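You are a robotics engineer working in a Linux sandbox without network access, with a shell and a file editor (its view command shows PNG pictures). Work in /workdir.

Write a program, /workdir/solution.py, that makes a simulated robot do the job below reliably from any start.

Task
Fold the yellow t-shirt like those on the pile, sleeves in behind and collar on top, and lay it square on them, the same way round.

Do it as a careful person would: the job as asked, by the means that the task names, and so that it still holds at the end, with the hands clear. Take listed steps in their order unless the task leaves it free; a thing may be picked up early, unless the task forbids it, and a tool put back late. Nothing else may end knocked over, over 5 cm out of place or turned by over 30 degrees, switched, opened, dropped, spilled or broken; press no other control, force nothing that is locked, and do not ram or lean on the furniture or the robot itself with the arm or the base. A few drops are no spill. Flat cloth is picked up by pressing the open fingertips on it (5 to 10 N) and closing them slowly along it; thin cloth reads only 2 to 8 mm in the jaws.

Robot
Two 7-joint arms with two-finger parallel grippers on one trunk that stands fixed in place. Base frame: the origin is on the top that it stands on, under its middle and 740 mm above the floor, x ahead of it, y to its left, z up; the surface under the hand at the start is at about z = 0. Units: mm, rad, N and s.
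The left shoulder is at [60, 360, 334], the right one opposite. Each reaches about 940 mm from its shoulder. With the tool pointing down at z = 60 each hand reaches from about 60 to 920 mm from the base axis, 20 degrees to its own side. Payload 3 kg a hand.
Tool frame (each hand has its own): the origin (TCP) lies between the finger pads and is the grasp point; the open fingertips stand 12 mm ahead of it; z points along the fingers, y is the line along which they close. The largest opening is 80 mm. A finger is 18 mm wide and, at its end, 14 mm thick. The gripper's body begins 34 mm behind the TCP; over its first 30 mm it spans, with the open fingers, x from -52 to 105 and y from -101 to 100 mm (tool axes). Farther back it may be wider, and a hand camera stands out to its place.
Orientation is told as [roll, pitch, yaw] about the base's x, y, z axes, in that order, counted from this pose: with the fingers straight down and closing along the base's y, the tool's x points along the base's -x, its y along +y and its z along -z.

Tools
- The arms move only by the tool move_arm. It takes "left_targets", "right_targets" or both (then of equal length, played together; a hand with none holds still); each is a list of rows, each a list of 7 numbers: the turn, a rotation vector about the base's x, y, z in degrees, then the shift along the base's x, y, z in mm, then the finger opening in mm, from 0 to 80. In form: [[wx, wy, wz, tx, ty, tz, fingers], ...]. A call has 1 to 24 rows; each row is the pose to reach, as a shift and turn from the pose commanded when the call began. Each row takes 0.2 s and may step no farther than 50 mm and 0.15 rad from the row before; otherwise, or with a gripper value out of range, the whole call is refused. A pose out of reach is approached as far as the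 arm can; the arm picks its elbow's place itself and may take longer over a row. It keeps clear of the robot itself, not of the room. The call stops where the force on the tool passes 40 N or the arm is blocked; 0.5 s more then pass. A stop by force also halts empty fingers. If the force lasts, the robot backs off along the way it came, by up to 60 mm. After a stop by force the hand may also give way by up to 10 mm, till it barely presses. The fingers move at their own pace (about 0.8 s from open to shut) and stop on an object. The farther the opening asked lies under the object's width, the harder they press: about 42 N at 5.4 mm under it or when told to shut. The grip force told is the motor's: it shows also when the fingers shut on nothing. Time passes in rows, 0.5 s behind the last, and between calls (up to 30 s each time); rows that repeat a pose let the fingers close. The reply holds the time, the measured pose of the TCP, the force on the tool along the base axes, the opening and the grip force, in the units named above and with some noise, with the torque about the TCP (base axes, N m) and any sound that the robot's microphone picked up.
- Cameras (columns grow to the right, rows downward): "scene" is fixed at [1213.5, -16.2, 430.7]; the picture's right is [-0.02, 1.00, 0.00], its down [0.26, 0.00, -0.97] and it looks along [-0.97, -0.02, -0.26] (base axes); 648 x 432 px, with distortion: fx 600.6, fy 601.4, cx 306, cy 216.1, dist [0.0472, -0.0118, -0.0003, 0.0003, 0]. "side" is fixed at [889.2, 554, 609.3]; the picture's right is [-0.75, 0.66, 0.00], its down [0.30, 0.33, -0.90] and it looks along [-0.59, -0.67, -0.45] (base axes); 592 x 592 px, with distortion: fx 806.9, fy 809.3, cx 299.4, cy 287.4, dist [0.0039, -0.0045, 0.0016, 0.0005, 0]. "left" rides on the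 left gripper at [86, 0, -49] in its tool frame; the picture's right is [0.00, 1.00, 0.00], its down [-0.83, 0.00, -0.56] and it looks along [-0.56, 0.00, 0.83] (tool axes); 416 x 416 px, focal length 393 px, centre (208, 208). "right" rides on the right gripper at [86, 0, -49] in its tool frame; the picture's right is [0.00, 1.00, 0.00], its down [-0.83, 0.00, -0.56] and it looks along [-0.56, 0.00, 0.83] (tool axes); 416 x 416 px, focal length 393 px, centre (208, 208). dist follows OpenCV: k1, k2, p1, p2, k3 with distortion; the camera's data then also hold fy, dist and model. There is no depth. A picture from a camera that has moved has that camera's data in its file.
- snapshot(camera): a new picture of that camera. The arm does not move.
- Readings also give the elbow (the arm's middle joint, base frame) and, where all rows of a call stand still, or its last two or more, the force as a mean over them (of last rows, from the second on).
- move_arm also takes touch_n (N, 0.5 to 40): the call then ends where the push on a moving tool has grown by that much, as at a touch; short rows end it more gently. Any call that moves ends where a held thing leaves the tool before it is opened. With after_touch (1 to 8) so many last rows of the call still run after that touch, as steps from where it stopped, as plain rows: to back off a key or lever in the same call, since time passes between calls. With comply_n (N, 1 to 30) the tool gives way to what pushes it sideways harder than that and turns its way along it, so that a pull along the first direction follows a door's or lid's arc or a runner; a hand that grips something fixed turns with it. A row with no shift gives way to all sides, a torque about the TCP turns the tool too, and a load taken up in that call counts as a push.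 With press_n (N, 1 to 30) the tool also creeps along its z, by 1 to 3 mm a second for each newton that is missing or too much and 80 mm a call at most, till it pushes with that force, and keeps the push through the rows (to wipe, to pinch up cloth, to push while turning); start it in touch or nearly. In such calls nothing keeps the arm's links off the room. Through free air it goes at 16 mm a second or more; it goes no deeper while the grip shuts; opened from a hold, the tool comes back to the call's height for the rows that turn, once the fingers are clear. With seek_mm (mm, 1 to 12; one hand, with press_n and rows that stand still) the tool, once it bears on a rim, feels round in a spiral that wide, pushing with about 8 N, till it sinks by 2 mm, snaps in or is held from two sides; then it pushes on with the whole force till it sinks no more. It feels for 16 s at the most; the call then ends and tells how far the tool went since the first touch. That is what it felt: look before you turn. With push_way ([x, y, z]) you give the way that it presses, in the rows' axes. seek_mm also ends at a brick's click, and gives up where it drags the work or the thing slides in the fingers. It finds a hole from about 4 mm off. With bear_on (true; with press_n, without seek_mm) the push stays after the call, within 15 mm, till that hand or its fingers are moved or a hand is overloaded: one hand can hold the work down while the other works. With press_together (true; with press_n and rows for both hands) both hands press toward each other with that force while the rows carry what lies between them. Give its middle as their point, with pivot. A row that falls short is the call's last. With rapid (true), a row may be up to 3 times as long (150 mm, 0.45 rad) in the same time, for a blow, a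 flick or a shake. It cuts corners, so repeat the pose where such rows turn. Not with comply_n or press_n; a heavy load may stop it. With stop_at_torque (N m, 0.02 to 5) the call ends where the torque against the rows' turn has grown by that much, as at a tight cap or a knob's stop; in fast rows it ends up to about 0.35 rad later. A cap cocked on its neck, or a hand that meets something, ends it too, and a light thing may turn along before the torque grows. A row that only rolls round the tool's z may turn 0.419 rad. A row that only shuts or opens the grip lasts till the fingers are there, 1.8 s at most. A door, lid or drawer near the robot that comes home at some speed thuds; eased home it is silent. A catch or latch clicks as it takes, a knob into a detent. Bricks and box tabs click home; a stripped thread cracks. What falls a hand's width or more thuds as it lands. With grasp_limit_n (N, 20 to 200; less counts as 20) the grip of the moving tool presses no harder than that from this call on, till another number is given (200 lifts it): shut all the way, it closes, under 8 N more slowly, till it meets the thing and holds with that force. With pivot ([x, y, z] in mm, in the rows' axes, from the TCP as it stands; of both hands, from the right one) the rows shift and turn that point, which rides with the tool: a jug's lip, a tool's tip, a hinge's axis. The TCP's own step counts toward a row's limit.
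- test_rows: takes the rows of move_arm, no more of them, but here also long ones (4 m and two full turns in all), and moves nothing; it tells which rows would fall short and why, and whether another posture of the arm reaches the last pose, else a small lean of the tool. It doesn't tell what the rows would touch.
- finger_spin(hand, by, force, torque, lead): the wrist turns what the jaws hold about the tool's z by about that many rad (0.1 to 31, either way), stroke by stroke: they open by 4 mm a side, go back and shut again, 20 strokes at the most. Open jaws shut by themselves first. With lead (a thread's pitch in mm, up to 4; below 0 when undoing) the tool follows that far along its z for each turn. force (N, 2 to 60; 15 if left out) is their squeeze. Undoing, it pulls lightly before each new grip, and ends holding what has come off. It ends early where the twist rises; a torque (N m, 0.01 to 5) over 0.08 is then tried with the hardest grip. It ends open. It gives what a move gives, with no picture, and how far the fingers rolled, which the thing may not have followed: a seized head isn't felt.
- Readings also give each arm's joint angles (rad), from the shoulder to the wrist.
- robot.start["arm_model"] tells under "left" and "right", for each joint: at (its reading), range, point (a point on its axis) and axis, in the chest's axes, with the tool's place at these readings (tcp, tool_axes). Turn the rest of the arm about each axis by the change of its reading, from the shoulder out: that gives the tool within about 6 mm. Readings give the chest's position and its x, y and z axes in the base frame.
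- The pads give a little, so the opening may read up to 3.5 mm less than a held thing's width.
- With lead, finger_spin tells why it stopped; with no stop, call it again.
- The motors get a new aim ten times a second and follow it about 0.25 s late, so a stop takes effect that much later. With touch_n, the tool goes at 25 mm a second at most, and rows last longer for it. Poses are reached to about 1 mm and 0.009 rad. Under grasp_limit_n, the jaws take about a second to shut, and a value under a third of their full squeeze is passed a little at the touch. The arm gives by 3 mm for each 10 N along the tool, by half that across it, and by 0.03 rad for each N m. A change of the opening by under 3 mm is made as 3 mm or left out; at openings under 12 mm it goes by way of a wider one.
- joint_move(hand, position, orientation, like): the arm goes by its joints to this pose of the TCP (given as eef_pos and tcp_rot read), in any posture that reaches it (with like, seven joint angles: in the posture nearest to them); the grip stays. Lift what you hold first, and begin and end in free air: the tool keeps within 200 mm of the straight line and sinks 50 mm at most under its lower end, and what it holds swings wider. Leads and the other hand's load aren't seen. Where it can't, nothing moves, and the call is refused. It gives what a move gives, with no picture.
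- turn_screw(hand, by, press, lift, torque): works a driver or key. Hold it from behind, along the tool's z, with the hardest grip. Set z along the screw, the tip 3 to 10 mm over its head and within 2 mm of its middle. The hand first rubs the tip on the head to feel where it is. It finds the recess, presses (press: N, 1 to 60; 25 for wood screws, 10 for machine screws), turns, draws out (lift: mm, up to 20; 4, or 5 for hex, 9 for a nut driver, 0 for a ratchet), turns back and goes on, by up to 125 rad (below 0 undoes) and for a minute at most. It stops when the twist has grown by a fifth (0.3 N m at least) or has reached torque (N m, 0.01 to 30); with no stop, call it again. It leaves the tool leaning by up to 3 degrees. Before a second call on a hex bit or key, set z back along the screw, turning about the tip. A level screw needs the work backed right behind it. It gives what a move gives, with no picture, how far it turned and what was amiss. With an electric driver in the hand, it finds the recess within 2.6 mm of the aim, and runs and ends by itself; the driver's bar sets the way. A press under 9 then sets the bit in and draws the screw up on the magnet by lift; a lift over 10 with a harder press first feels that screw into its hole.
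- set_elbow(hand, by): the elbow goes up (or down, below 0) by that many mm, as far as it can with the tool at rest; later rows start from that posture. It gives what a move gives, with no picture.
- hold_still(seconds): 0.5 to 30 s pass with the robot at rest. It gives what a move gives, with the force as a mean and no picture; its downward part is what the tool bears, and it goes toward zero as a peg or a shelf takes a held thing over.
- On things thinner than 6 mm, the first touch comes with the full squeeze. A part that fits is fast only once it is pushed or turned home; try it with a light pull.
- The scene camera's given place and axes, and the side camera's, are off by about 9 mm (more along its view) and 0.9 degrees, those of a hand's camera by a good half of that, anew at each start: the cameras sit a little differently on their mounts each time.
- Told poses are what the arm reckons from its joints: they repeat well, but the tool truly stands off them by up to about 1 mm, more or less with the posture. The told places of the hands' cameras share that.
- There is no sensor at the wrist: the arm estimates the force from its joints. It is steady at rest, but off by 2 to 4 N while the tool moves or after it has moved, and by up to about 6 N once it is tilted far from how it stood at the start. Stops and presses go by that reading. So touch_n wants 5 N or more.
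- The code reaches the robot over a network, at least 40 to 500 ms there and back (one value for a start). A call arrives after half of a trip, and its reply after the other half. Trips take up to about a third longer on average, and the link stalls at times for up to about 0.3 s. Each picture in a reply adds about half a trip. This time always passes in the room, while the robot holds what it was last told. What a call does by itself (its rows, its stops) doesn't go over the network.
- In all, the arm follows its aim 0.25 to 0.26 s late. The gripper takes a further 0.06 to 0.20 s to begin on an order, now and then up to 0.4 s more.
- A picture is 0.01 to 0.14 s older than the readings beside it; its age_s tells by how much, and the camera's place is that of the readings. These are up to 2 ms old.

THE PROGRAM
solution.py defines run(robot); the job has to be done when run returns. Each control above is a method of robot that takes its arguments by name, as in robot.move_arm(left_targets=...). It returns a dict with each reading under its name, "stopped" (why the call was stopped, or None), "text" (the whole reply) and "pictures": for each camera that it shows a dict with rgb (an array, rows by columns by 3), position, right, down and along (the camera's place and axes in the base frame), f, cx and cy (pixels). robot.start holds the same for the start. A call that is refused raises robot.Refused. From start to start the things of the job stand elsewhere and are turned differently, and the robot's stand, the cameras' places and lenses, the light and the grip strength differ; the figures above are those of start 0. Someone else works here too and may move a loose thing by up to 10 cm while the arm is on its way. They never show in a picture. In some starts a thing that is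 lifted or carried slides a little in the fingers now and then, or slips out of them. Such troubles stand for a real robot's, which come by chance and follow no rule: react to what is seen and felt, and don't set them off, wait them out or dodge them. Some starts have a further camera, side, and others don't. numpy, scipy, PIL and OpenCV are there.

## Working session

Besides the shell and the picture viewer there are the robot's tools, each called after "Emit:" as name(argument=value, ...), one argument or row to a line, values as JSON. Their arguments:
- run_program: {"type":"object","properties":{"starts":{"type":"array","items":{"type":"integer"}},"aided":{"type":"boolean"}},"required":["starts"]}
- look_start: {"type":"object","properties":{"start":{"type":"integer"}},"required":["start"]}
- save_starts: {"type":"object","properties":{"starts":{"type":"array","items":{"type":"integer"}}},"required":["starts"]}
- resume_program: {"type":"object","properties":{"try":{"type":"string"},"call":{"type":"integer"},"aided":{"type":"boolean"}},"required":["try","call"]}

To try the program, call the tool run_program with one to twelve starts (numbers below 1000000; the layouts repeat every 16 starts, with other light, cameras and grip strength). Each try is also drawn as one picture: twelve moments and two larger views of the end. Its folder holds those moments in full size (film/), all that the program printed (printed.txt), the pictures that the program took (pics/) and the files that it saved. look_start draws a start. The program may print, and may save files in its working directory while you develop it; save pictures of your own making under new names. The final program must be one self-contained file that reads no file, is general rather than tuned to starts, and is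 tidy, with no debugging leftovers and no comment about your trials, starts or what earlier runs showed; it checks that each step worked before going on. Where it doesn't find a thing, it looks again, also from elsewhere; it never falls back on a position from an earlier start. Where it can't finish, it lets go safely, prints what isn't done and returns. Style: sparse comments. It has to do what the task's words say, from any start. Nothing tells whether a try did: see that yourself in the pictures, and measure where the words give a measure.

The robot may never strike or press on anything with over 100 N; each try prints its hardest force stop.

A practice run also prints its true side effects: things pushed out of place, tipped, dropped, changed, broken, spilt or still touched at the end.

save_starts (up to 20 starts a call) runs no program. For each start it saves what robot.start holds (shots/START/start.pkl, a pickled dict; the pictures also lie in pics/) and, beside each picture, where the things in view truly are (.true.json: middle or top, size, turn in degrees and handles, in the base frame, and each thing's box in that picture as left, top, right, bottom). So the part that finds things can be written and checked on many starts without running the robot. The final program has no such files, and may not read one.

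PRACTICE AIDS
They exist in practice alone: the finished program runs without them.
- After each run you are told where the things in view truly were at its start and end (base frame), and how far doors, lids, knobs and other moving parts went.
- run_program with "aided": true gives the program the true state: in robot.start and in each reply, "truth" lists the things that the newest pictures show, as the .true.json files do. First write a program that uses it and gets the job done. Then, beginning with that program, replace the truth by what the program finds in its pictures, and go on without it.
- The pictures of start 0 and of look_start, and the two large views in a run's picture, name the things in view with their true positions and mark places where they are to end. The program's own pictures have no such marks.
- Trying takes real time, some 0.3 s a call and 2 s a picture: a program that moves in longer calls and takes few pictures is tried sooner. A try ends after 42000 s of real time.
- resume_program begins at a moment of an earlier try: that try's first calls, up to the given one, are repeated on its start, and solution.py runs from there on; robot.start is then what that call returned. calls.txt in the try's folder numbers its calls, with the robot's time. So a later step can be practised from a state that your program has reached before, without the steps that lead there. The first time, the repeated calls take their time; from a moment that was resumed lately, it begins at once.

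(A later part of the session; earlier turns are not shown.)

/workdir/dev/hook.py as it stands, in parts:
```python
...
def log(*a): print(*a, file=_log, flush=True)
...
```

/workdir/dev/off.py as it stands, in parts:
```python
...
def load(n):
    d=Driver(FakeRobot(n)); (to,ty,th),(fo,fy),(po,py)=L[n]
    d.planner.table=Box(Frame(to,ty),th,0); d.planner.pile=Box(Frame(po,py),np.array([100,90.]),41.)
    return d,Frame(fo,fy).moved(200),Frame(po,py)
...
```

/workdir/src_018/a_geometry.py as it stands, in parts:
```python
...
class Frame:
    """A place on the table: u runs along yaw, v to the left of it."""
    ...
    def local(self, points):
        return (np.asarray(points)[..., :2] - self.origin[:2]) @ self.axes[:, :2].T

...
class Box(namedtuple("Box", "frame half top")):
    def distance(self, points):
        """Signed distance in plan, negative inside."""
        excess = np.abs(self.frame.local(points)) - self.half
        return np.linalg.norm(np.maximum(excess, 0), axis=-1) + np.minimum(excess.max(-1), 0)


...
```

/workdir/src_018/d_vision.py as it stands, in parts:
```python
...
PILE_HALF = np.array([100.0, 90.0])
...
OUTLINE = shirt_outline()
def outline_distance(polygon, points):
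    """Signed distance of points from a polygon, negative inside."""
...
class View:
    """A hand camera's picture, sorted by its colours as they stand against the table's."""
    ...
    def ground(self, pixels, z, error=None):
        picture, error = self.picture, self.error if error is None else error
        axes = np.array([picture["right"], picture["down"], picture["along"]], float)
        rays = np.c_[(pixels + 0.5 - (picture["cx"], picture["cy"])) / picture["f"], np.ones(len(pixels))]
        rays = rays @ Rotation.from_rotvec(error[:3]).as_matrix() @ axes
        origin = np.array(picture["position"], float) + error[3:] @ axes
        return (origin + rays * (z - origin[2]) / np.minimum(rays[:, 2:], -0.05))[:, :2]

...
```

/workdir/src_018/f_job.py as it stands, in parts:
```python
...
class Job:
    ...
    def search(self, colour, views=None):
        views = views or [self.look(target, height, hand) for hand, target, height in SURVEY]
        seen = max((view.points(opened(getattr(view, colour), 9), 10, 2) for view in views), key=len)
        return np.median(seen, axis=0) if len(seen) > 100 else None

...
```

```bash
cd /workdir; cat src/e_moves.py; cat dev/hook.py
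```

```text
# The moves, as rows of goals

# edge: a point on the cloth's edge; normal: the bearing out of it; side: where the camera stands out
Hold = namedtuple("Hold", "edge normal side apart")
# depth: the inner finger's distance from the edge; roll, curl: the lean as the fingers start and go on closing
Nip = namedtuple("Nip", "width depth roll curl start press least")
Transfer = namedtuple("Transfer", "nip pinch carry lay release")
SIDE_NIP = Nip(32, 23, 3, 0, 6, 7, 1.0)
END_NIP = Nip(44, 32, 3, 3, 9, 8, 1.0)
PACKET_NIP = Nip(66, 51, 7, 8, 16, 8, 6.0)
# folds creep inward as they are laid: the first more than the second, at the shoulder more than at the hem
CREASES = {1: 100.0, -1: 96.0}
SIDES = tuple(CREASES)
CREASE_SLANT = 2.2
HALF_CREASE = 15.0
END_HOLD = 72.0
TOUCH_DOWN = -77.0
LAY_SLACK = 14.0
# after opening: distance swept on, change of height, part of the lean that is left, part of the opening
SWEEP_OFF = ((6, 0, 0.7, 0.6), (14, -2, 0.35, 1), (22, -4, 0, 1), (34, -4, 0, 1), (46, -4, 0, 1), (58, -4, 0, 1),
             (66, 10, 0, 1))
STROKE_OFF = ((7, 2, 16, 22), (15, 3, 10, 38), (24, 3, 5, 38), (38, 2, 5, 38), (52, 2, 5, 38), (66, 2, 5, 38),
              (80, 2, 5, 38), (92, 6, 5, 38), (96, 20, 5, 38))


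def stance(hold, tip, lean, grip, give):
    rot = leaned(upright(hold.normal - 90 * hold.side), hold.normal, lean)
    return Goal(tip, leaned(rot, hold.normal + 90 * hold.side, hold.apart), grip, give)


def gripped(hold, nip, part=1.0):
    """Where the fingertips' middle is as they close; the inner finger stays in its place."""
    return hold.edge - heading(hold.normal) * (nip.depth - nip.width / 2 * (1 - part) - 2.5 * part)


def pinch_rows(holds, nip):
    return [{hand: stance(hold, gripped(hold, nip, t) + UP * nip.start, nip.roll + nip.curl * t * t,
                          nip.width * (1 - t), EXACT) for hand, hold in holds.items()}
            for t in (0, *steps(int((nip.width - 2) / 4.5)), 1)]


def fold(holds, nip, crease, height, leans, count):
    """Lays the held edge over the line through crease's origin along its u axis."""
    carry, release = [{} for _ in range(count)], [{} for _ in SWEEP_OFF]
    for hand, hold in holds.items():
        u, v = crease.local(gripped(hold, nip))
        swing = -2 * wrapped(hold.normal - crease.yaw - 90 * np.sign(v))
        for row, t in zip(carry, steps(count)):
            tip = crease.at(u, v * np.cos(np.pi * t), 3 + 0.82 * abs(v) * np.sin(np.pi * t) + (height - 3) * t)
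            now = hold._replace(normal=hold.normal + swing * t)
            row[hand] = stance(now, tip, (nip.roll + nip.curl) * (1 - t) - leans[hand] * t, 0, LOOSE)
        for row, (along, lift, lean, grip) in zip(release, SWEEP_OFF):
            lift *= (height - 11) / 7 if lift < 0 else 1
            row[hand] = stance(now, tip - heading(now.normal) * along + UP * lift, -leans[hand] * lean, 30 * grip, SWEEP)
    return Transfer(nip, pinch_rows(holds, nip), carry, [], release)


def hold_at(cloth, u, v, normal, side, apart=0):
    return Hold(cloth.frame.at(*cloth.edge(u, v, normal)), cloth.frame.yaw + normal, side, apart)


def deeper(nip, misses):
    return nip._replace(width=nip.width + 4 * misses, depth=nip.depth + 3 * misses)


def side_folds(shirt, sign, misses=0):
    """The ways to fold the side with that sign of v, held by its hem corner and its cuff."""
    crease = Frame(shirt.frame.at(0, sign * CREASES[sign]), shirt.frame.yaw + sign * CREASE_SLANT)
    for (hem, cuff), sides in itertools.product((HANDS, HANDS[::-1]), itertools.product((1, -1), repeat=2)):
        holds = {hem: hold_at(shirt, -172, sign * 150, sign * 90, sides[0]),
                 cuff: hold_at(shirt, 78, sign * 225, sign * 121.7, sides[1])}
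        yield fold(holds, deeper(SIDE_NIP, misses), crease, 18, {hem: 10, cuff: 20}, 12)


def end_holds(cloth, u):
    """Both hands side by side on the collar end, their cameras turned away from each other."""
    left = 1 if cloth.frame.axes[1, 1] > 0 else -1
    return {hand: hold_at(cloth, u, side * END_HOLD, 0, side, 6) for hand, side in zip(HANDS, (left, -left))}


def half_folds(strip, misses=0):
    ends = [strip.edge(u, side * END_HOLD, normal)[0] for u, normal in ((184, 0), (-200, 180)) for side in (1, -1)]
    crease = Frame(strip.frame.at(np.mean(ends) + HALF_CREASE), strip.frame.yaw + 90)
    yield fold(end_holds(strip, 184), deeper(END_NIP, misses), crease, 25, dict.fromkeys(HANDS, 20), 20)


def carries(cloth, pile, misses=0):
    """Hangs the packet by its collar end, sets its fold down on the pile and lays the rest forward."""
    packet, half = cloth.frame, cloth.outline[:, 0].max()
    nip, holds = deeper(PACKET_NIP, misses), end_holds(cloth, half - 8)
    hang = half + np.mean([packet.local(hold.edge)[0] for hold in holds.values()]) - nip.depth

    def pair(frame, z, lean, grip=0.0, give=LOOSE):
        return {hand: stance(hold._replace(normal=frame.yaw), frame.at(0, hold.side * END_HOLD, z), lean, grip, give)
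                for hand, hold in holds.items()}

    def bow(t, straight):
        return straight * t + (1 - straight) * np.array([np.sin(t * np.pi / 2), 1 - np.cos(t * np.pi / 2)])

    top, start = PILE_TOP + hang + 28, packet.moved(hang - half)
    carry = []
    for t in steps(12):
        up, back = bow(t - np.sin(2 * np.pi * t) / 12, 0.7)
        carry.append(pair(start.moved(-0.9 * hang * back), 8 + (top - 8) * up, (nip.roll + nip.curl) * (1 - t) + 25 * t))
    start, over = start.moved(-0.9 * hang), Frame(pile.at(TOUCH_DOWN), packet.yaw + wrapped(pile.yaw - packet.yaw))
    carry += [pair(start.toward(over, t - np.sin(2 * np.pi * t) / 8), top, 25 + 5 * t) for t in (*steps(22), 1, 1)]
    lay = [pair(over, top - 14, 30), pair(over, top - 28, 30)]
    for t in steps(13):
        ahead, down = bow(t, 0.5)
        end = over.moved((hang - LAY_SLACK) * ahead)
        lay.append(pair(end, PILE_TOP + hang + (18 - hang) * down, 30 - 10 * t))
    release = [pair(end.moved(along), PILE_TOP + 18 + lift, lean, grip, SWEEP if along < 20 else FADING)
               for along, lift, lean, grip in STROKE_OFF]
    yield Transfer(nip, pinch_rows(holds, nip), carry, lay, release)


def key_rows(transfer):
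    return [transfer.pinch[0], transfer.pinch[-1], *transfer.carry[1::2], *transfer.lay[::2], *transfer.release[::3],
            *rise(transfer.release[-1])[1::2]]


def slides(arms, start, goal, spots, z):
    """The ways to slide the cloth from start to goal under open fingers that press on these spots."""
    count = int(max(abs(goal.yaw - start.yaw) / 6, np.linalg.norm(goal.origin - start.origin) / 14)) + 1
    frames, middle = [start.toward(goal, t) for t in (0, *steps(count))], start.toward(goal, 0.5)
    for hands in itertools.permutations(HANDS, len(spots)):
        for rolls in itertools.product((-45, 20, -110), repeat=len(spots)):
            yaws = [bearing(middle.at(*spot) - arms[hand].shoulder) - arms[hand].mirror * roll - middle.yaw
                    for hand, spot, roll in zip(hands, spots, rolls)]
            yield [{hand: Goal(frame.at(*spot, z), upright(frame.yaw + yaw), OPEN, LEVEL)
                    for hand, spot, yaw in zip(hands, spots, yaws)} for frame in frames]


def slide_keys(rows):
    return [*rows[::3], rows[-1], *rise(rows[-1])[1::2]]


# ---- development hook ----
import os, re, time, pickle, traceback, inspect
_log = open("log.txt", "a"); np.set_printoptions(suppress=True, linewidth=200)
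def log(*a): print(*a, file=_log, flush=True)
STARTNO = int((re.search(r"start(\d+)", os.getcwd()) or [0, 0])[1])
def _where():
    return "/".join(f.function for f in inspect.stack()[::-1] if f.function in (
        "get_bearings", "fold_sides", "fold_in_half", "lay_on_pile", "square_up", "bring", "approach", "slide", "perform", "settle", "go_to", "lift", "withdraw", "find_pile", "smooth", "mend"))
class Spy:
    def __init__(s, robot): s.r = robot; s.start = robot.start; s.Refused = robot.Refused; s.n = 0; s.truth = None
    def __getattr__(s, name):
        def call(**kw):
            t = time.time()
            try: l = getattr(s.r, name)(**kw)
            except s.Refused as e:
                log("REFUSED", name, _where(), str(e)[:300]); raise
            s.n += 1
            if name == "snapshot":
                s.truth = l.get("truth"); return l
            hands = [h for h in HANDS if h + "_targets" in kw or kw.get("hand") == h]
            extra = [x for x in l["text"].split("\n") if not re.match(r"(left_|right_|chest|time|stopped|stops so far|(left|right) joints allow)", x)]
            rows = len(kw.get(hands[0] + "_targets", [])) if hands else 0
            if name != "joint_move" or l["stopped"]:
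                log(f"#{s.n} {name} {rows} {kw.get('press_n', '')} {_where()} t={l['time']:.1f} ({time.time()-t:.0f}s)", "STOP " + str(l["stopped"]) if l["stopped"] else "", *extra)
                for h in hands:
                    log("      ", h[0], l[h + "_eef_pos"], np.round(np.degrees(l[h + "_tcp_rot"])), "F", l.get(h + "_mean force", l[h + "_wrist_force"]), "op", l[h + "_opening"], "q", np.round(l[h + "_joint angles"], 2))
            return l
        return call
def _wrap(cls, name, after):
    old = getattr(cls, name)
    def new(self, *a, **k):
        t = time.process_time(); r = old(self, *a, **k); after(self, a, r, time.process_time() - t); return r
    setattr(cls, name, new)
_seen = []
def _found(job, a, r, dt):
    view, points = r
    tr = job.robot.truth
    _seen.append(dict(where=_where(), colour=a[0], z=a[3], picture=dict(view.picture), error=view.error.copy(), points=points, truth=tr, call=job.robot.n,
                      pile=job.planner.pile and (job.planner.pile.frame.origin, job.planner.pile.frame.yaw)))
    pickle.dump(_seen, open("seen.pkl", "wb"))
    log("FOUND", len(_seen) - 1, a[0], _where(), "call", job.robot.n)
_wrap(Job, "find", _found)
_wrap(Job, "station", lambda j, a, r, dt: log("STATION", np.round(a[0].frame.origin[:2]), round(a[0].frame.yaw), "->", np.round(r[0].origin[:2]), round(r[0].yaw), f"{dt:.0f}s"))
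_wrap(Job, "in_place", lambda j, a, r, dt: r or log("NOT IN PLACE", a[1], _where()))
_wrap(Job, "perform", lambda j, a, r, dt: log("PERFORMED", r))
_wrap(Job, "best_way", lambda j, a, r, dt: inspect.stack()[2].function == "perform" and log("COST", round(r[0], 1)))
_wrap(Driver, "move", lambda d, a, r, dt: r or log("MOVE FAILED", _where()))
_wrap(Job, "find_folded", lambda j, a, r, dt: a[0] == "yellow" and log("PACKET", np.round(r.frame.origin[:2]), round(r.frame.yaw, 1), np.round(2 * r.outline.max(0)), "rel pile", np.round(j.planner.pile.frame.local(r.frame.origin)), round(wrapped(r.frame.yaw - j.planner.pile.frame.yaw), 1)))
_match = match
def match(folded, points, yaws):
    r = _match(folded, points, yaws); o = r[0].outline
    e = lambda s: [int((s * o[np.abs(o[:, 0] - u) < 5, 1]).max(initial=0)) for u in (-180, -80, 20, 100, 150)]
    if r[1] < 50: log("MATCH", folded, np.round(r[0].frame.origin[:2]), round(r[0].frame.yaw, 1), "stray", round(r[1], 1), *[e(s) for s in folded])
    return r
_run = run
def run(robot):
    try: _run(Spy(robot))
    except Exception as e:
        log(traceback.format_exc()); print("EXC", repr(e)[:200])
```

```bash
cd /workdir; cat src/f_job.py
```

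```text
# The job

SURVEY = (("left", (440, 400), 720), ("left", (430, 0), 620), ("right", (440, -400), 720), ("right", (430, 0), 620))
TRIES = 4


class Job:
    def __init__(self, robot):
        self.robot = robot
        self.driver = Driver(robot)
        self.planner = self.driver.planner
        self.errors = {hand: np.zeros(6) for hand in HANDS}
        self.views = []

    def picture(self, hand):
        return View(self.robot.snapshot(camera=hand)["pictures"][hand], self.driver.opening(hand), self.errors[hand])

    def look(self, target, height, hand=None, rolls=(-45, -100, 20, -150)):
        """A picture from straight above the target."""
        hand = hand or HANDS[int(target[1] < 0)]
        arm, found = self.planner.arms[hand], []
        for roll in rolls:
            yaw = bearing(np.subtract(target[:2], arm.shoulder[:2])) - arm.mirror * roll
            rot = leaned(upright(yaw), yaw, CAMERA_TILT)
            tip = np.array([*target[:2], height]) - rot @ (CAMERA_PLACE - UP * TIP)
            found.append(self.planner.posture({hand: Goal(tip, rot, OPEN, (15.0, 3.0, 3.0, 10.0))}, self.driver.rest))
            if found[-1][1] < 2:
                break
        self.driver.go_to(min(found, key=lambda item: item[1])[0], [hand])
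        self.driver.set_grips({hand: OPEN})
        self.views.append(self.picture(hand))
        return self.views[-1]

    def search(self, colour, views=None):
        views = views or [self.look(target, height, hand) for hand, target, height in SURVEY]
        seen = max((view.points(opened(getattr(view, colour), 9), 10, 2) for view in views), key=len)
        return np.median(seen, axis=0) if len(seen) > 100 else None

    def find(self, colour, near, height, z):
        """A view that shows the whole of a thing, and the points of its edge."""
        for attempt in range(6):
            near = self.search(colour) if near is None else near
            if near is None:
                continue
            view = self.look(near, min(height + 40 * attempt, 700), rolls=np.roll((-45, -100, 20, -150), -attempt))
            pixels, whole = view.rim(getattr(view, colour))
            points = view.ground(pixels, z)
            if whole:
                return view, points
            near = (points.min(0) + points.max(0)) / 2 if len(points) > 60 and attempt != 2 else None
        raise Trouble(f"the {colour} shirt is not to be seen")

    def find_folded(self, colour, near, z):
        view, points = self.find(colour, near, 410 + z, z)
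        return folded_shirt(view, colour, points, z)

    def find_pile(self, near=None):
        near = self.planner.pile.frame.origin if self.planner.pile else near
        self.planner.pile = Box(self.find_folded("blue", near, PILE_TOP - 8).frame, PILE_HALF, PILE_TOP)
        return self.planner.pile.frame

    def get_bearings(self):
        """Finds the shirt, the pile and the table's edges, and calibrates the hand cameras on the shirt."""
        self.driver.park()
        survey = [self.look(target, height, hand) for hand, target, height in SURVEY]
        near = self.search("yellow", survey)
        for _ in range(TRIES):
            shirt = match((), self.find("yellow", near, 600, 2)[1], range(0, 360, 10))[0].frame
            near = shirt.at(15)
            for hand in HANDS:
                views = [self.look(near, height, hand, rolls) for height, rolls in (
                    (600, (-140, -160)), (540, (-45, -70)), (600, (50, 25)))]
                self.errors[hand][:], misfit = calibrate(views, shirt)
                if misfit > 3:
                    self.errors[hand][:] = 0
                    break
            else:
                break
        else:
            raise Trouble("the yellow shirt does not lie spread out")
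        pile = self.find_pile(self.search("blue", survey))
        top, floor = (np.vstack([view.points(getattr(view, kind), 0, 8) for view in self.views])
                      for kind in ("table", "floor"))
        floor = floor[(np.linalg.norm(pile.local(floor), axis=1) > 170) & (np.linalg.norm(floor, axis=1) > 100)]
        self.planner.table = find_table(top, floor, near)
        return shirt

    def locate(self, guess, *choices):
        """The shirt near the guess, and which choice of folded sides it fits."""
        points = self.find("yellow", guess.at(10), 580, 4)[1]
        (shirt, stray), folded = min(((match(folded, points, (guess.yaw, guess.yaw + 25, guess.yaw - 25)), folded)
                                      for folded in choices), key=lambda item: item[0][1])
        if stray > 30:
            raise Trouble("the shirt has rucked up")
        return shirt, folded

    def in_place(self, hands, colour, polygon, z):
        """Whether what the hands see of a thing still lies within its outline."""
        views = [self.picture(hand) for hand in hands]
        points = np.vstack([view.points(opened(getattr(view, colour), 7), z, 4) for view in views])
        outside = outline_distance(polygon, points)
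        return (outside < 150).sum() < 50 or (outside[outside < 150] > 15).mean() < 0.03

    def best_way(self, ways, keys=key_rows, limit=70.0):
        """Cost, way and the posture to begin it from, for the way that the arms manage best."""
        best = np.inf, None, None
        for way in ways:
            cost, above = self.planner.rehearse(keys(way), self.driver.rest, min(limit, best[0]))
            if cost < best[0]:
                best = cost, way, above
            if cost < 1:
                break
        return best

    def room(self, cloth, frame):
        """How much room the cloth would have to spare there."""
        points = frame.world(cloth.outline[::10])
        bases = [np.linalg.norm(points - arm.shoulder[:2], axis=1) - 150 for arm in self.planner.arms.values()]
        return np.min([-self.planner.table.distance(points) - 20, self.planner.pile.distance(points) - 20,
                       np.linalg.norm(points, axis=1) - 90, *bases])

    def station(self, cloth, places, tasks, spots, z, good):
        """The cheapest of the places from which the tasks can be done, with the slide that leads there."""
        here, limit, best = cloth.frame, 60.0, None
        least = min(self.room(cloth, here), 0) - 2
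        for effort, place in sorted(places, key=lambda item: item[0]):
            if effort >= limit - good:
                break
            if min(self.room(cloth, here.toward(place, t)) for t in steps(12)) < least:
                continue
            cost, slide = 0.0, (0.0, None, None)
            for ways in tasks(cloth._replace(frame=place)):
                if cost < np.inf:
                    cost = max(cost, self.best_way(ways, limit=limit - effort)[0])
            if cost < np.inf and place is not here:
                ways = slides(self.planner.arms, here, place, spots(here.local(place.origin)), z)
                slide = self.best_way(ways, slide_keys, limit - effort)
            if max(cost, slide[0]) + effort < limit:
                limit, best = max(cost, slide[0]) + effort, (place, *slide[1:])
        if best is None:
            raise Trouble("the arms find no place to work on the shirt")
        return best

    def approach(self, cloth, row, above, z):
        """Brings the hands close over a row, and tells whether the cloth still lies where it was seen."""
        if not self.driver.go_to(above, list(row)):
            return False
        self.driver.set_grips({hand: goal.grip for hand, goal in row.items()})
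        return self.driver.move(rise(row)[-2:0:-1]) and self.in_place(list(row), "yellow", cloth.border(10), z + 5)

    def slide(self, cloth, rows, above, z):
        if self.approach(cloth, rows[0], above, z):
            self.driver.rub([*rows, rows[-1]], 7)
        self.driver.lift(list(rows[0]))

    def holding(self, least):
        return all(self.driver.opening(hand) > least for hand in HANDS)

    def carry(self, way):
        """Pinches the cloth, moves it and lets go. Where that fails it is put back."""
        driver, nip, pile = self.driver, way.nip, self.planner.pile
        if driver.rub(way.pinch, nip.press) and self.holding(nip.least):
            held = driver.move(way.carry) and self.holding(1.0)
            if held and (not way.lay or self.in_place(HANDS, "blue", pile.frame.world(CORNERS * pile.half), pile.top)):
                driver.move(way.lay + way.release)
                return True
            driver.move([*way.carry[driver.nearest(way.carry)::-1], way.pinch[-1]])
        if driver.now("left").tip[2] < 50:
            driver.move(way.pinch[::-2] + way.pinch[:1])
        return False

    def perform(self, cloth, ways, z):
        _, way, above = self.best_way(ways)
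        done = bool(way) and self.approach(cloth, way.pinch[0], above, z) and self.carry(way)
        self.let_go()
        return done

    def bring(self, shirt, folded, misses, tasks, spots, z, turns, turn_effort):
        """Slides the shirt until the tasks can be done where it lies; after misses it rather tries elsewhere."""
        self.find_pile()
        for attempt in range(3):
            here = shirt.frame
            places = [(0.0 if attempt else 3.0 * misses ** 2, here)]
            for x, y, turn in itertools.product(range(-150, 151, 30), range(-150, 151, 50), turns):
                effort = 3 + 2 * attempt + np.hypot(x, y) / 35 + abs(turn) * turn_effort
                if x or y or turn:
                    places.append((effort, Frame(here.origin + (x, y, 0), here.yaw + turn)))
            place, rows, above = self.station(shirt, places, tasks, spots, z, 2)
            if rows is None:
                break
            self.slide(shirt, rows, above, z)
            shirt = self.locate(place, folded)[0]
        return shirt

    def fold_sides(self, guess):
        def leading(way):
            spots = [(u, sign * (20 if sign in folded else v)) for u, v in ((120, 125), (-150, 100)) for sign in SIDES]
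            return sorted(spots, key=lambda spot: -way @ spot)[:2]

        def tasks(shirt):
            return [side_folds(shirt, sign) for sign in SIDES if sign not in folded]

        shirt, folded = self.locate(guess, ())
        for sign in SIDES:
            for misses in range(TRIES):
                if misses or not folded:
                    shirt = self.bring(shirt, folded, misses, tasks, leading, 6, (0, 12, -12, 25, -25), 0.12)
                self.perform(shirt, side_folds(shirt, sign, misses), 4)
                shirt, folded = self.locate(shirt.frame, folded, (*folded, sign))
                if sign in folded:
                    break
            else:
                raise Trouble("the sides are not folded in")
        return shirt

    def fold_in_half(self, strip):
        for misses in range(TRIES):
            strip = self.bring(strip, SIDES, misses, lambda strip: [half_folds(strip)],
                               lambda way: ((140, 0), (-150, 0)), 9, range(-75, 76, 15), 0.04)
            self.perform(strip, half_folds(strip, misses), 6)
            points = self.find("yellow", strip.frame.at(-50), 500, 10)[1]
            if np.ptp(strip.frame.local(points)[:, 0]) < 250:
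                return middle_of(points)
            strip = self.locate(strip.frame, SIDES)[0]
        raise Trouble("the shirt is not folded in half")

    def lay_on_pile(self, near):
        misses = 0
        for attempt in range(2 + TRIES):
            pile = self.find_pile()
            packet = self.find_folded("yellow", near, 10)
            here = packet.frame
            places = [(abs(wrapped(here.yaw - pile.yaw)) / 15, here)]
            for x, y, turn in itertools.product((340, 400, 460), (-140, -70, 0, 70, 140), (0, 20, -20, 40, -40)):
                effort = 3 + 2 * attempt + abs(turn) / 15 + np.linalg.norm(pile.local((x, y))) / 200
                places.append((effort, Frame((x, y), here.yaw + wrapped(pile.yaw + turn - here.yaw))))
            place, rows, above = self.station(packet, places, lambda packet: [carries(packet, pile)],
                                              lambda way: ((0, 0),), 16, 4)
            near = place.origin
            if rows:
                self.slide(packet, rows, above, 10)
            elif self.perform(packet, carries(packet, pile, min(misses, 3)), 10):
                return
            else:
                misses += 1
        raise Trouble("the shirt is not on the pile")

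    def square_up(self):
        pile = self.planner.pile
        for attempt in range(3):
            packet = self.find_folded("yellow", pile.frame.origin, pile.top + 8)
            here, corners = packet.frame, CORNERS * packet.outline.max(0)
            if attempt == 2 or np.abs(pile.frame.local(here.world(corners)) - corners).max() < 16:
                break
            goal = Frame(pile.frame.origin, here.yaw + wrapped(pile.frame.yaw - here.yaw))
            ways = slides(self.planner.arms, here, goal, ((0, 0),), pile.top + 16)
            _, rows, above = self.best_way(ways, slide_keys, 15)
            if rows:
                self.slide(packet, rows, above, pile.top + 8)
        border = pile.frame.local(packet.border())
        excess = np.array([border.max(0), -border.min(0)]) - pile.half
        if max(np.abs(excess).max(), np.abs(excess.sum(0)).max()) > 25:
            raise Trouble("the shirt does not lie square on the pile")

    def let_go(self):
        self.driver.set_grips({hand: max(self.driver.grip[hand], 30) for hand in HANDS})
        self.driver.lift(HANDS)

    def withdraw(self):
        if min(self.driver.now(hand).tip[2] for hand in HANDS) < HOVER - 20:
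            self.let_go()
        self.driver.park()


def run(robot):
    job = Job(robot)
    try:
        try:
            job.lay_on_pile(job.fold_in_half(job.fold_sides(job.get_bearings())))
            job.square_up()
        finally:
            job.withdraw()
    except (Trouble, robot.Refused) as trouble:
        print("Not finished:", trouble)
```

```bash
cd /workdir; cat dev/seg.py; echo ------; cat dev/e_survey.py; echo ------; cat dev/p4.py; echo -----; ls runs/021_start75; grep -h MATCH runs/019_*/log.txt runs/020_*/log.txt runs/021_*/log.txt | awk '{print $(NF)}' | tr '\n' ' '
```

```text
import sys; A=sys.argv; sys.argv=['x']; __name__='x'
exec(open('/workdir/dev/sv.py').read())
ims=[]
for a in A[2:]:
    st,i=a.split(':'); e=pickle.load(open(f'/workdir/runs/{A[1]}_start{st}/seen.pkl','rb'))[int(i)]
    v=View(e['picture'],80,e['error']); im=e['picture']['rgb'][...,::-1].copy(); m=np.zeros_like(im)
    for k,c in dict(table=(90,90,90),floor=(0,0,200),yellow=(0,220,255),green=(0,200,0),blue=(255,80,0)).items(): m[getattr(v,k)>0]=c
    ims.append(np.vstack([im,m]))
cv2.imwrite('/workdir/view/a.png',np.hstack(ims))
------


def run(robot):
    spy = Spy(robot); job = Job(spy); pics = []
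    old = job.picture
    def picture(hand):
        v = old(hand); pics.append(dict(hand=hand, picture=dict(v.picture), truth=spy.truth)); return v
    job.picture = picture
    try:
        shirt = job.get_bearings(); shirt = job.locate(shirt, ())[0].frame
        p, t = job.planner.pile.frame, job.planner.table
        pickle.dump(dict(pics=pics, errors=job.errors, shirt=(shirt.origin, shirt.yaw), pile=(p.origin, p.yaw), table=(t.frame.origin, t.frame.yaw, t.half)), open("survey.pkl", "wb"))
    except Exception as e:
        pickle.dump(dict(pics=pics, errors=job.errors), open("survey.pkl", "wb"))
        log(traceback.format_exc()); print("EXC", repr(e)[:200])
------
exec(open('/workdir/dev/off.py').read())
from multiprocessing import Pool
def dense(p,n=40): return np.vstack([a+(b-a)*np.arange(0,1,2/np.linalg.norm(b-a))[:,None] for a,b in zip(p,np.roll(p,-1,0))])
PACK=dense(np.array([(95,88),(95,-88),(-95,-88),(-95,88.)]))
def f(n):
    d,F,P=load(n); j=Job(d.robot); j.planner.table,j.planner.pile=d.planner.table,d.planner.pile
    out=[f"{n}: ({F.origin[0]:.0f},{F.origin[1]:.0f}) {F.yaw:.0f}"]; t=[time.process_time()]
    st=j.station
    def station(cloth,places,tasks,spots,z,good):
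        r=st(cloth,places,tasks,spots,z,good); pl=r[0]; here=cloth.frame
        out.append(f"[{'stay' if r[1] is None else (*np.round((pl.origin-here.origin)[:2]).astype(int).tolist(),round(pl.yaw-here.yaw),''.join(h[0] for h in r[1][0]))} {time.process_time()-t[0]:.0f}s]"); t[0]=time.process_time()
        j.goal=pl
        return r
    def perform(cloth,ways,z):
        c,way,above=j.best_way(ways); j.n+=1
        row={h:d.reached(h,above,80) for h in HANDS}
        c2=j.planner.follow(parting(row),above)[1]
        q=j.planner.follow(rise(way.pinch[0])[-2::-1]+key_rows(way),above)[0][-1]
        c3=j.planner.follow(parting({h:d.reached(h,q,80) for h in HANDS}),q)[1]
        out.append(f"c{c:.1f}(j{j.planner.jamming(way.pinch[0],way.pinch[-1]):.0f} p{c2:.0f},{c3:.0f})"); return True
    j.find_pile=lambda near=None:P; j.n=0; j.station=station; j.slide=lambda *a:None; j.perform=perform
    j.locate=lambda g,*ch:(Cloth(g,dense(shirt_outline(ch[-1]))),ch[-1])
    try:
        S=j.fold_sides(F); out.append('|')
        j.find=lambda *a:(None,Frame(j.goal.at(-100),j.goal.yaw).world(PACK))
        j.fold_in_half(S); out.append('|')
        j.goal=Frame(j.goal.at(-100),j.goal.yaw+180)
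        j.find_folded=lambda *a:Cloth(j.goal,PACK)
        j.lay_on_pile(None)
        out.append(f"end {np.round(j.goal.origin[:2])} {wrapped(j.goal.yaw):.0f}")
    except Trouble as e: out.append(str(e))
    print(*out,flush=True)
if __name__=="__main__":
  with Pool(2) as p: p.map(f,[int(a) for a in sys.argv[1:]] or range(16),1)
-----
calls.txt
film
film.png
log.txt
pics
printed.txt
seen.pkl
solution.py
survey.pkl
3.3 3.7 4.4 3.6 5.8 3.5 5.7 3.8 5.3 3.1 4.5 3.9 3.6 3.7 4.6 3.1 5.9 3.0 5.8 3.9 4.7 4.0 4.3 4.3 3.2 3.7 4.0 3.4 11.8 3.3 4.4 3.7 3.6 3.4 3.7 3.7 6.7 3.1 3.6 3.8 4.9 3.8 4.6 3.6 4.8 3.2 3.2 3.1 3.7 3.8 3.0 3.2 5.5 4.0 4.2 3.3 7.8 3.2 3.9 4.0 5.4 4.1 4.7 3.5 4.6 3.8 3.3 3.1 3.3 3.4 6.4 3.8 
```

```bash
cd /workdir; for d in runs/019_* runs/020_* runs/021_*; do echo -n "$d: "; grep MATCH $d/log.txt | sed 's/.*stray //' | tr '\n' ' '; echo; done; nproc; free -g
```

```text
runs/019_start32: 3.3 3.7 
runs/019_start33: 4.4 3.6 
runs/019_start34: 5.8 3.5 
runs/019_start35: 5.7 3.8 
runs/019_start36: 5.3 3.1 
runs/019_start37: 4.5 3.9 
runs/019_start39: 3.6 3.7 
runs/019_start40: 4.6 3.1 
runs/019_start41: 5.9 3.0 
runs/019_start42: 5.8 3.9 
runs/019_start43: 4.7 4.0 
runs/019_start44: 4.3 4.3 
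runs/020_start45: 3.2 3.7 
runs/020_start46: 4.0 3.4 
runs/020_start47: 11.8 3.3 
runs/020_start48: 4.4 3.7 
runs/020_start49: 3.6 3.4 
runs/020_start50: 3.7 3.7 
runs/020_start51: 6.7 3.1 
runs/020_start52: 3.6 3.8 
runs/020_start53: 4.9 3.8 
runs/020_start55: 4.6 3.6 
runs/020_start56: 4.8 3.2 
runs/020_start57: 3.2 3.1 
runs/021_start58: 3.7 3.8 
runs/021_start59: 3.0 3.2 
runs/021_start60: 5.5 4.0 
runs/021_start61: 4.2 3.3 
runs/021_start62: 7.8 3.2 
runs/021_start63: 3.9 4.0 
runs/021_start64: 5.4 4.1 
runs/021_start65: 4.7 3.5 
runs/021_start66: 4.6 3.8 
runs/021_start67: 3.3 3.1 
runs/021_start68: 3.3 3.4 
runs/021_start75: 6.4 3.8 
2
               total        used        free      shared  buff/cache   available
Mem:               3           0           3           0           0           3
Swap:              0           0           0
```

```bash
cd /workdir; cat dev/sv.py | head -20; cat > dev/col.py <<'EOF'
import sys,glob,pickle,re
exec(''.join(open(f).read() for f in sorted(glob.glob('/workdir/src/*.py'))))
np.set_printoptions(suppress=True,linewidth=220,precision=2)
def rb(p):
    rgb = cv2.GaussianBlur(p["rgb"].astype(np.float32), (0, 0), 0.9) + 4
    red, blue = np.log(rgb[..., 0] / rgb[..., 1]) + 0.3, np.log(rgb[..., 2] / rgb[..., 1]) + 0.05
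    table = (np.abs(red) < 0.2) & (np.abs(blue) < 0.17)
    m=(np.median(red[table]),np.median(blue[table])) if table.mean()>0.03 else (0,0)
    return red-m[0],blue-m[1],m,rgb
for d in sorted(glob.glob('/workdir/runs/0[12][901]_start*/survey.pkl')):
    s=pickle.load(open(d,'rb')); F=Frame(*s['shirt']); P=Frame(*s['pile']); T=Box(Frame(*s['table'][:2]),s['table'][2],0)
    Y=[];B=[];TT=[];M=[];G=[]
    for e in s['pics'][4:]:
        p=e['picture']; v=View(p,80,s['errors'][e['hand']]); red,blue,m,rgb=rb(p); M.append(m)
        px=np.argwhere(v.inner[:300:3,::3])[:,::-1]*3
        g=v.ground(px,2); dy=outline_distance(OUTLINE,F.local(g))
        gp=v.ground(px,36); dp=Box(P,PILE_HALF,0).distance(gp)
        val=np.c_[red[px[:,1],px[:,0]],blue[px[:,1],px[:,0]],rgb[px[:,1],px[:,0],1]]
        Y.append(val[(dy<-8)&(dy>-30)&(dp>40)]); B.append(val[(dp<-10)&(dp>-25)]); TT.append(val[(dy>8)&(dy<60)&(dp>50)&(T.distance(g)<-30)])
    Y,B,TT=map(np.vstack,(Y,B,TT)); M=np.array(M)
    q=lambda a,k:np.percentile(a[:,k],[0.5,50,99.5])
    print(re.search(r'start(\d+)',d)[1],'Yr',q(Y,0),'Yb',q(Y,1),'| Tr',q(TT,0),'Tb',q(TT,1),'| Br',q(B,0),'Bb',q(B,1),'| off',M.mean(0),'g',int(np.median(Y[:,2])),int(np.median(TT[:,2])))
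EOF
OMP_NUM_THREADS=1 python3 dev/col.py
```

```text
# usage: sv.py RUN starts [filter] : ortho montage of what the program saw
import pickle,sys,glob
exec("".join(open(f).read() for f in sorted(glob.glob('/workdir/src/[a-e]*.py'))))
def ortho(e,c,yaw,half,s):
    p=e['picture']; err=e['error']
    ax=np.array([p['right'],p['down'],p['along']]); R=Rotation.from_rotvec(err[:3]).as_matrix()@ax; o=np.array(p['position'])+err[3:]@ax
    g=np.arange(half,-half,-s); U,V=np.meshgrid(g,g,indexing='ij'); F=Frame(c,yaw)
    P=np.dstack([F.world(np.dstack([U,V])),np.full(U.shape,e['z'])]); d=(P-o)@R.T
    uv=(d[...,:2]/d[...,2:]*p['f']+(p['cx'],p['cy'])-0.5).astype(np.float32)
    return cv2.remap(p['rgb'],uv[...,0],uv[...,1],cv2.INTER_CUBIC)[...,::-1].copy(),F
if __name__=="__main__":
    run=sys.argv[1]; rows=[]; H=int(sys.argv[4]) if len(sys.argv)>4 else 300
    for st in sys.argv[2].split(','):
        S=pickle.load(open(f'/workdir/runs/{run}_start{st}/seen.pkl','rb'))
        S=[(i,e) for i,e in enumerate(S) if e['colour']=='yellow' and 'get_b' not in e['where'] and (len(sys.argv)<4 or any(k in e['where'] for k in sys.argv[3].split(',')))]
        S=S[-(1900//H):] if len(sys.argv)>5 else S[:1900//H]
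        ims=[]
        for i,e in S:
            b=cv2.minAreaRect(e['points'].astype(np.float32)); half=max(b[1])/2+25
            im,F=ortho(e,b[0],b[2],half,2*half/H); im=cv2.resize(im,(H,H))
32 Yr [0.5  0.59 0.64] Yb [-1.63 -1.15 -0.8 ] | Tr [-0.06  0.    0.04] Tb [-0.06 -0.01  0.03] | Br [-1.45 -0.36  0.86] Bb [-0.22  0.32  0.36] | off [-0.02 -0.  ] g 182 179
33 Yr [0.5  0.59 0.66] Yb [-1.64 -0.9  -0.46] | Tr [-0.03  0.    0.05] Tb [-0.05 -0.    0.03] | Br [-1.2  -0.34  1.05] Bb [-0.6   0.31  0.35] | off [-0.09  0.08] g 199 203
34 Yr [0.44 0.56 0.61] Yb [-1.54 -0.85 -0.58] | Tr [-0.05 -0.    0.04] Tb [-0.06 -0.    0.03] | Br [-1.17 -0.32  1.05] Bb [-0.82  0.31  0.36] | off [ 0.03 -0.01] g 174 178
35 Yr [0.58 0.62 0.65] Yb [-2.13 -1.51 -1.08] | Tr [-0.21  0.    0.58] Tb [-0.33 -0.    0.04] | Br [-1.34 -0.48  1.08] Bb [-0.79  0.34  0.39] | off [-0.02 -0.03] g 151 142
36 Yr [0.47 0.58 0.63] Yb [-1.77 -0.99 -0.46] | Tr [-0.03  0.    0.05] Tb [-0.06 -0.    0.02] | Br [-1.49 -0.41  0.98] Bb [-0.4   0.33  0.37] | off [-0.01  0.  ] g 192 188
37 Yr [0.54 0.59 0.64] Yb [-1.72 -1.12 -0.67] | Tr [-0.03  0.    0.04] Tb [-0.05 -0.01  0.03] | Br [-1.39 -0.34  0.78] Bb [-0.15  0.32  0.36] | off [-0.01  0.04] g 172 169
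39 Yr [0.51 0.61 0.66] Yb [-1.92 -1.32 -0.68] | Tr [-0.03  0.    0.05] Tb [-0.07  0.    0.02] | Br [-1.45 -0.39  0.8 ] Bb [-0.22  0.32  0.36] | off [-0.04  0.01] g 181 179
40 Yr [0.54 0.59 0.63] Yb [-1.84 -1.12 -0.68] | Tr [-0.12  0.    0.51] Tb [-0.23  0.    0.05] | Br [-1.3  -0.4   1.08] Bb [-0.78  0.33  0.39] | off [-0.03 -0.  ] g 179 175
41 Yr [0.54 0.58 0.62] Yb [-1.67 -1.12 -0.73] | Tr [-0.05  0.    0.03] Tb [-0.07  0.    0.05] | Br [-1.34 -0.38  1.08] Bb [-0.79  0.33  0.39] | off [-0.    0.01] g 176 172
42 Yr [0.43 0.59 0.64] Yb [-1.92 -1.21 -0.58] | Tr [-0.03  0.    0.04] Tb [-0.06 -0.01  0.03] | Br [-1.33 -0.32  0.69] Bb [-0.14  0.31  0.35] | off [-0.03 -0.03] g 188 182
43 Yr [0.55 0.6  0.64] Yb [-1.86 -1.29 -0.69] | Tr [-0.07  0.    0.38] Tb [-0.08 -0.01  0.03] | Br [-1.56 -0.45  0.91] Bb [-0.22  0.34  0.38] | off [-0.02  0.  ] g 161 158
44 Yr [0.47 0.59 0.63] Yb [-1.83 -1.09 -0.51] | Tr [-0.05  0.    0.52] Tb [-0.07 -0.    0.11] | Br [-1.43 -0.4   0.82] Bb [-0.2   0.32  0.37] | off [-0.02 -0.02] g 188 186
45 Yr [0.5  0.59 0.63] Yb [-1.68 -1.17 -0.59] | Tr [-0.03 -0.    0.04] Tb [-0.05  0.    0.02] | Br [-1.34 -0.31  0.75] Bb [-0.14  0.32  0.35] | off [-0.01  0.03] g 185 181
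46 Yr [0.49 0.57 0.62] Yb [-1.64 -0.93 -0.51] | Tr [-0.03  0.    0.05] Tb [-0.06 -0.    0.03] | Br [-1.25 -0.33  0.8 ] Bb [-0.27  0.31  0.36] | off [0.01 0.02] g 182 187
47 Yr [0.5  0.58 0.64] Yb [-1.8  -1.01 -0.58] | Tr [-0.05  0.    0.05] Tb [-0.06 -0.01  0.02] | Br [-1.27 -0.36  0.78] Bb [-0.19  0.31  0.36] | off [-0.   -0.01] g 180 176
48 Yr [0.56 0.6  0.65] Yb [-1.82 -1.17 -0.73] | Tr [-0.05  0.    0.04] Tb [-0.08 -0.01  0.03] | Br [-1.53 -0.37  0.85] Bb [-0.23  0.33  0.36] | off [-0.03  0.02] g 141 139
49 Yr [0.53 0.6  0.65] Yb [-1.72 -1.05 -0.52] | Tr [-0.03  0.    0.04] Tb [-0.07 -0.    0.03] | Br [-1.44 -0.39  1.09] Bb [-0.76  0.31  0.36] | off [-0.08  0.06] g 184 188
50 Yr [0.49 0.6  0.64] Yb [-1.8  -1.3  -0.86] | Tr [-0.06  0.    0.04] Tb [-0.08 -0.    0.03] | Br [-1.4  -0.42  1.09] Bb [-0.89  0.32  0.37] | off [-0.    0.01] g 171 164
51 Yr [0.45 0.59 0.65] Yb [-2.08 -1.12 -0.61] | Tr [-0.16  0.    0.61] Tb [-0.15  0.    0.03] | Br [-1.13 -0.39  1.09] Bb [-0.79  0.33  0.38] | off [0.02 0.01] g 164 159
52 Yr [0.51 0.6  0.66] Yb [-1.82 -1.19 -0.56] | Tr [-0.04  0.    0.05] Tb [-0.06 -0.    0.02] | Br [-1.62 -0.48  0.87] Bb [-0.19  0.34  0.38] | off [-0.05  0.04] g 179 175
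53 Yr [0.33 0.57 0.64] Yb [-1.92 -1.17 -0.52] | Tr [-0.03  0.    0.04] Tb [-0.07 -0.01  0.05] | Br [-1.45 -0.33  0.37] Bb [-0.16  0.32  0.35] | off [-0.02 -0.  ] g 184 179
55 Yr [0.55 0.6  0.63] Yb [-1.76 -1.26 -0.63] | Tr [-0.03 -0.    0.04] Tb [-0.06 -0.    0.02] | Br [-1.34 -0.33  0.72] Bb [-0.17  0.31  0.35] | off [-0.03 -0.01] g 172 172
56 Yr [0.52 0.59 0.64] Yb [-1.97 -1.25 -0.67] | Tr [-0.14  0.    0.55] Tb [-0.32 -0.    0.05] | Br [-1.26 -0.38  1.11] Bb [-1.07  0.33  0.4 ] | off [ 0.01 -0.04] g 164 158
57 Yr [0.5  0.6  0.64] Yb [-1.79 -1.18 -0.66] | Tr [-0.04  0.    0.04] Tb [-0.09  0.    0.04] | Br [-1.42 -0.4   1.08] Bb [-0.76  0.33  0.37] | off [-0.02 -0.01] g 171 165
58 Yr [0.53 0.59 0.65] Yb [-1.65 -1.01 -0.55] | Tr [-0.03  0.    0.04] Tb [-0.04 -0.    0.02] | Br [-1.43 -0.34  0.67] Bb [-0.15  0.31  0.35] | off [-0.04  0.08] g 189 185
59 Yr [0.54 0.58 0.63] Yb [-1.64 -0.96 -0.62] | Tr [-0.07  0.    0.34] Tb [-0.06 -0.01  0.04] | Br [-1.37 -0.4   0.88] Bb [-0.26  0.33  0.37] | off [-0.03  0.01] g 180 179
60 Yr [0.54 0.58 0.62] Yb [-1.57 -0.94 -0.61] | Tr [-0.07  0.    0.49] Tb [-0.07 -0.01  0.15] | Br [-1.31 -0.37  0.85] Bb [-0.26  0.32  0.37] | off [-0.03  0.03] g 181 182
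61 Yr [0.51 0.58 0.62] Yb [-1.6  -1.02 -0.47] | Tr [-0.03 -0.    0.04] Tb [-0.05  0.    0.02] | Br [-1.2  -0.28  0.74] Bb [-0.14  0.31  0.35] | off [0.03 0.01] g 169 172
62 Yr [0.54 0.6  0.63] Yb [-1.71 -1.27 -0.71] | Tr [-0.03 -0.    0.04] Tb [-0.06  0.    0.03] | Br [-1.39 -0.4   0.8 ] Bb [-0.24  0.32  0.37] | off [-0.01 -0.01] g 177 177
63 Yr [0.55 0.6  0.65] Yb [-1.86 -1.26 -0.7 ] | Tr [-0.06  0.    0.06] Tb [-0.06 -0.01  0.02] | Br [-1.36 -0.4   0.81] Bb [-0.22  0.31  0.35] | off [-0.05  0.02] g 183 177
64 Yr [0.52 0.61 0.66] Yb [-2.01 -1.36 -0.87] | Tr [-0.05 -0.    0.04] Tb [-0.1  -0.01  0.03] | Br [-1.68 -0.38  0.86] Bb [-0.19  0.32  0.36] | off [-0.04  0.01] g 171 163
65 Yr [0.53 0.58 0.63] Yb [-1.79 -1.02 -0.52] | Tr [-0.04  0.    0.04] Tb [-0.06 -0.    0.03] | Br [-1.31 -0.36  1.08] Bb [-0.93  0.31  0.37] | off [-0.   -0.01] g 172 173
66 Yr [0.56 0.59 0.63] Yb [-1.78 -1.21 -0.76] | Tr [-0.05  0.    0.04] Tb [-0.07 -0.    0.03] | Br [-1.37 -0.39  1.1 ] Bb [-0.98  0.32  0.37] | off [-0.03 -0.04] g 166 160
67 Yr [0.52 0.59 0.64] Yb [-2.11 -1.25 -0.66] | Tr [-0.15  0.    0.61] Tb [-0.32  0.    0.04] | Br [-1.24 -0.39  1.06] Bb [-0.73  0.33  0.39] | off [ 0.04 -0.04] g 166 158
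68 Yr [0.52 0.57 0.61] Yb [-1.56 -0.89 -0.53] | Tr [-0.03  0.    0.03] Tb [-0.05 -0.    0.02] | Br [-1.49 -0.43  1.03] Bb [-0.61  0.33  0.39] | off [-0.02 -0.02] g 175 179
75 Yr [0.49 0.57 0.63] Yb [-1.74 -0.86 -0.44] | Tr [-0.05  0.    0.33] Tb [-0.07 -0.01  0.03] | Br [-1.38 -0.36  1.03] Bb [-0.63  0.32  0.36] | off [0.01 0.  ] g 182 182
```

```bash
cd /workdir; grep -E "FOUND|MATCH" runs/018_start27/log.txt; grep -E "FOUND|MATCH" runs/020_start47/log.txt; cat > dev/seg2.py <<'EOF'
import sys,glob,pickle,re
exec(''.join(open(f).read() for f in sorted(glob.glob('/workdir/src/*.py'))))
ims=[]
for a in sys.argv[1:]:
    run,st,i=a.split(':'); e=pickle.load(open(f'/workdir/runs/{run}_start{st}/seen.pkl','rb'))[int(i)]
    v=View(e['picture'],80,e['error']); im=e['picture']['rgb'][...,::-1].copy(); m=np.zeros_like(im)
    for k,c in dict(table=(90,90,90),floor=(0,0,200),yellow=(0,220,255),green=(0,200,0),blue=(255,80,0)).items(): m[getattr(v,k)>0]=c
    ims.append(np.vstack([im,m]))
cv2.imwrite('/workdir/view/a.png',np.hstack(ims))
EOF
python3 dev/seg2.py 018:27:0 018:27:2 018:27:4 020:47:0
```

```text
FOUND 0 yellow get_bearings call 13
MATCH () [282. -42.] 7.4 stray 4.7
FOUND 1 blue get_bearings/find_pile call 29
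FOUND 2 yellow fold_sides call 31
MATCH () [290. -40.] 7.3 stray 10.3
FOUND 3 blue fold_sides/bring/find_pile call 33
FOUND 4 yellow fold_sides/bring call 49
MATCH () [380. -40.] 7.3 stray 5.6
FOUND 5 yellow fold_sides call 69
MATCH (1,) [378. -34.] 7.8 stray 9.6 [89, 91, 92, 93, 87]
FOUND 6 yellow fold_sides call 88
MATCH (1, -1) [371. -19.] 13.8 stray 10.8 [91, 87, 85, 87, 81] [82, 90, 88, 82, 80]
FOUND 7 blue fold_in_half/bring/find_pile call 90
FOUND 8 yellow fold_in_half/bring call 106
MATCH (1, -1) [369. -18.] 59.0 stray 12.9 [92, 89, 85, 86, 79] [84, 91, 89, 83, 79]
FOUND 9 yellow fold_in_half call 126
FOUND 10 blue lay_on_pile/find_pile call 128
FOUND 11 yellow lay_on_pile call 130
FOUND 12 blue lay_on_pile/find_pile call 146
FOUND 13 yellow lay_on_pile call 148
FOUND 14 yellow square_up call 172
FOUND 0 yellow get_bearings call 13
MATCH () [ 324. -101.] 26.9 stray 11.8
FOUND 1 blue get_bearings/find_pile call 29
FOUND 2 yellow  call 31
MATCH () [ 320. -105.] 27.2 stray 3.3
```

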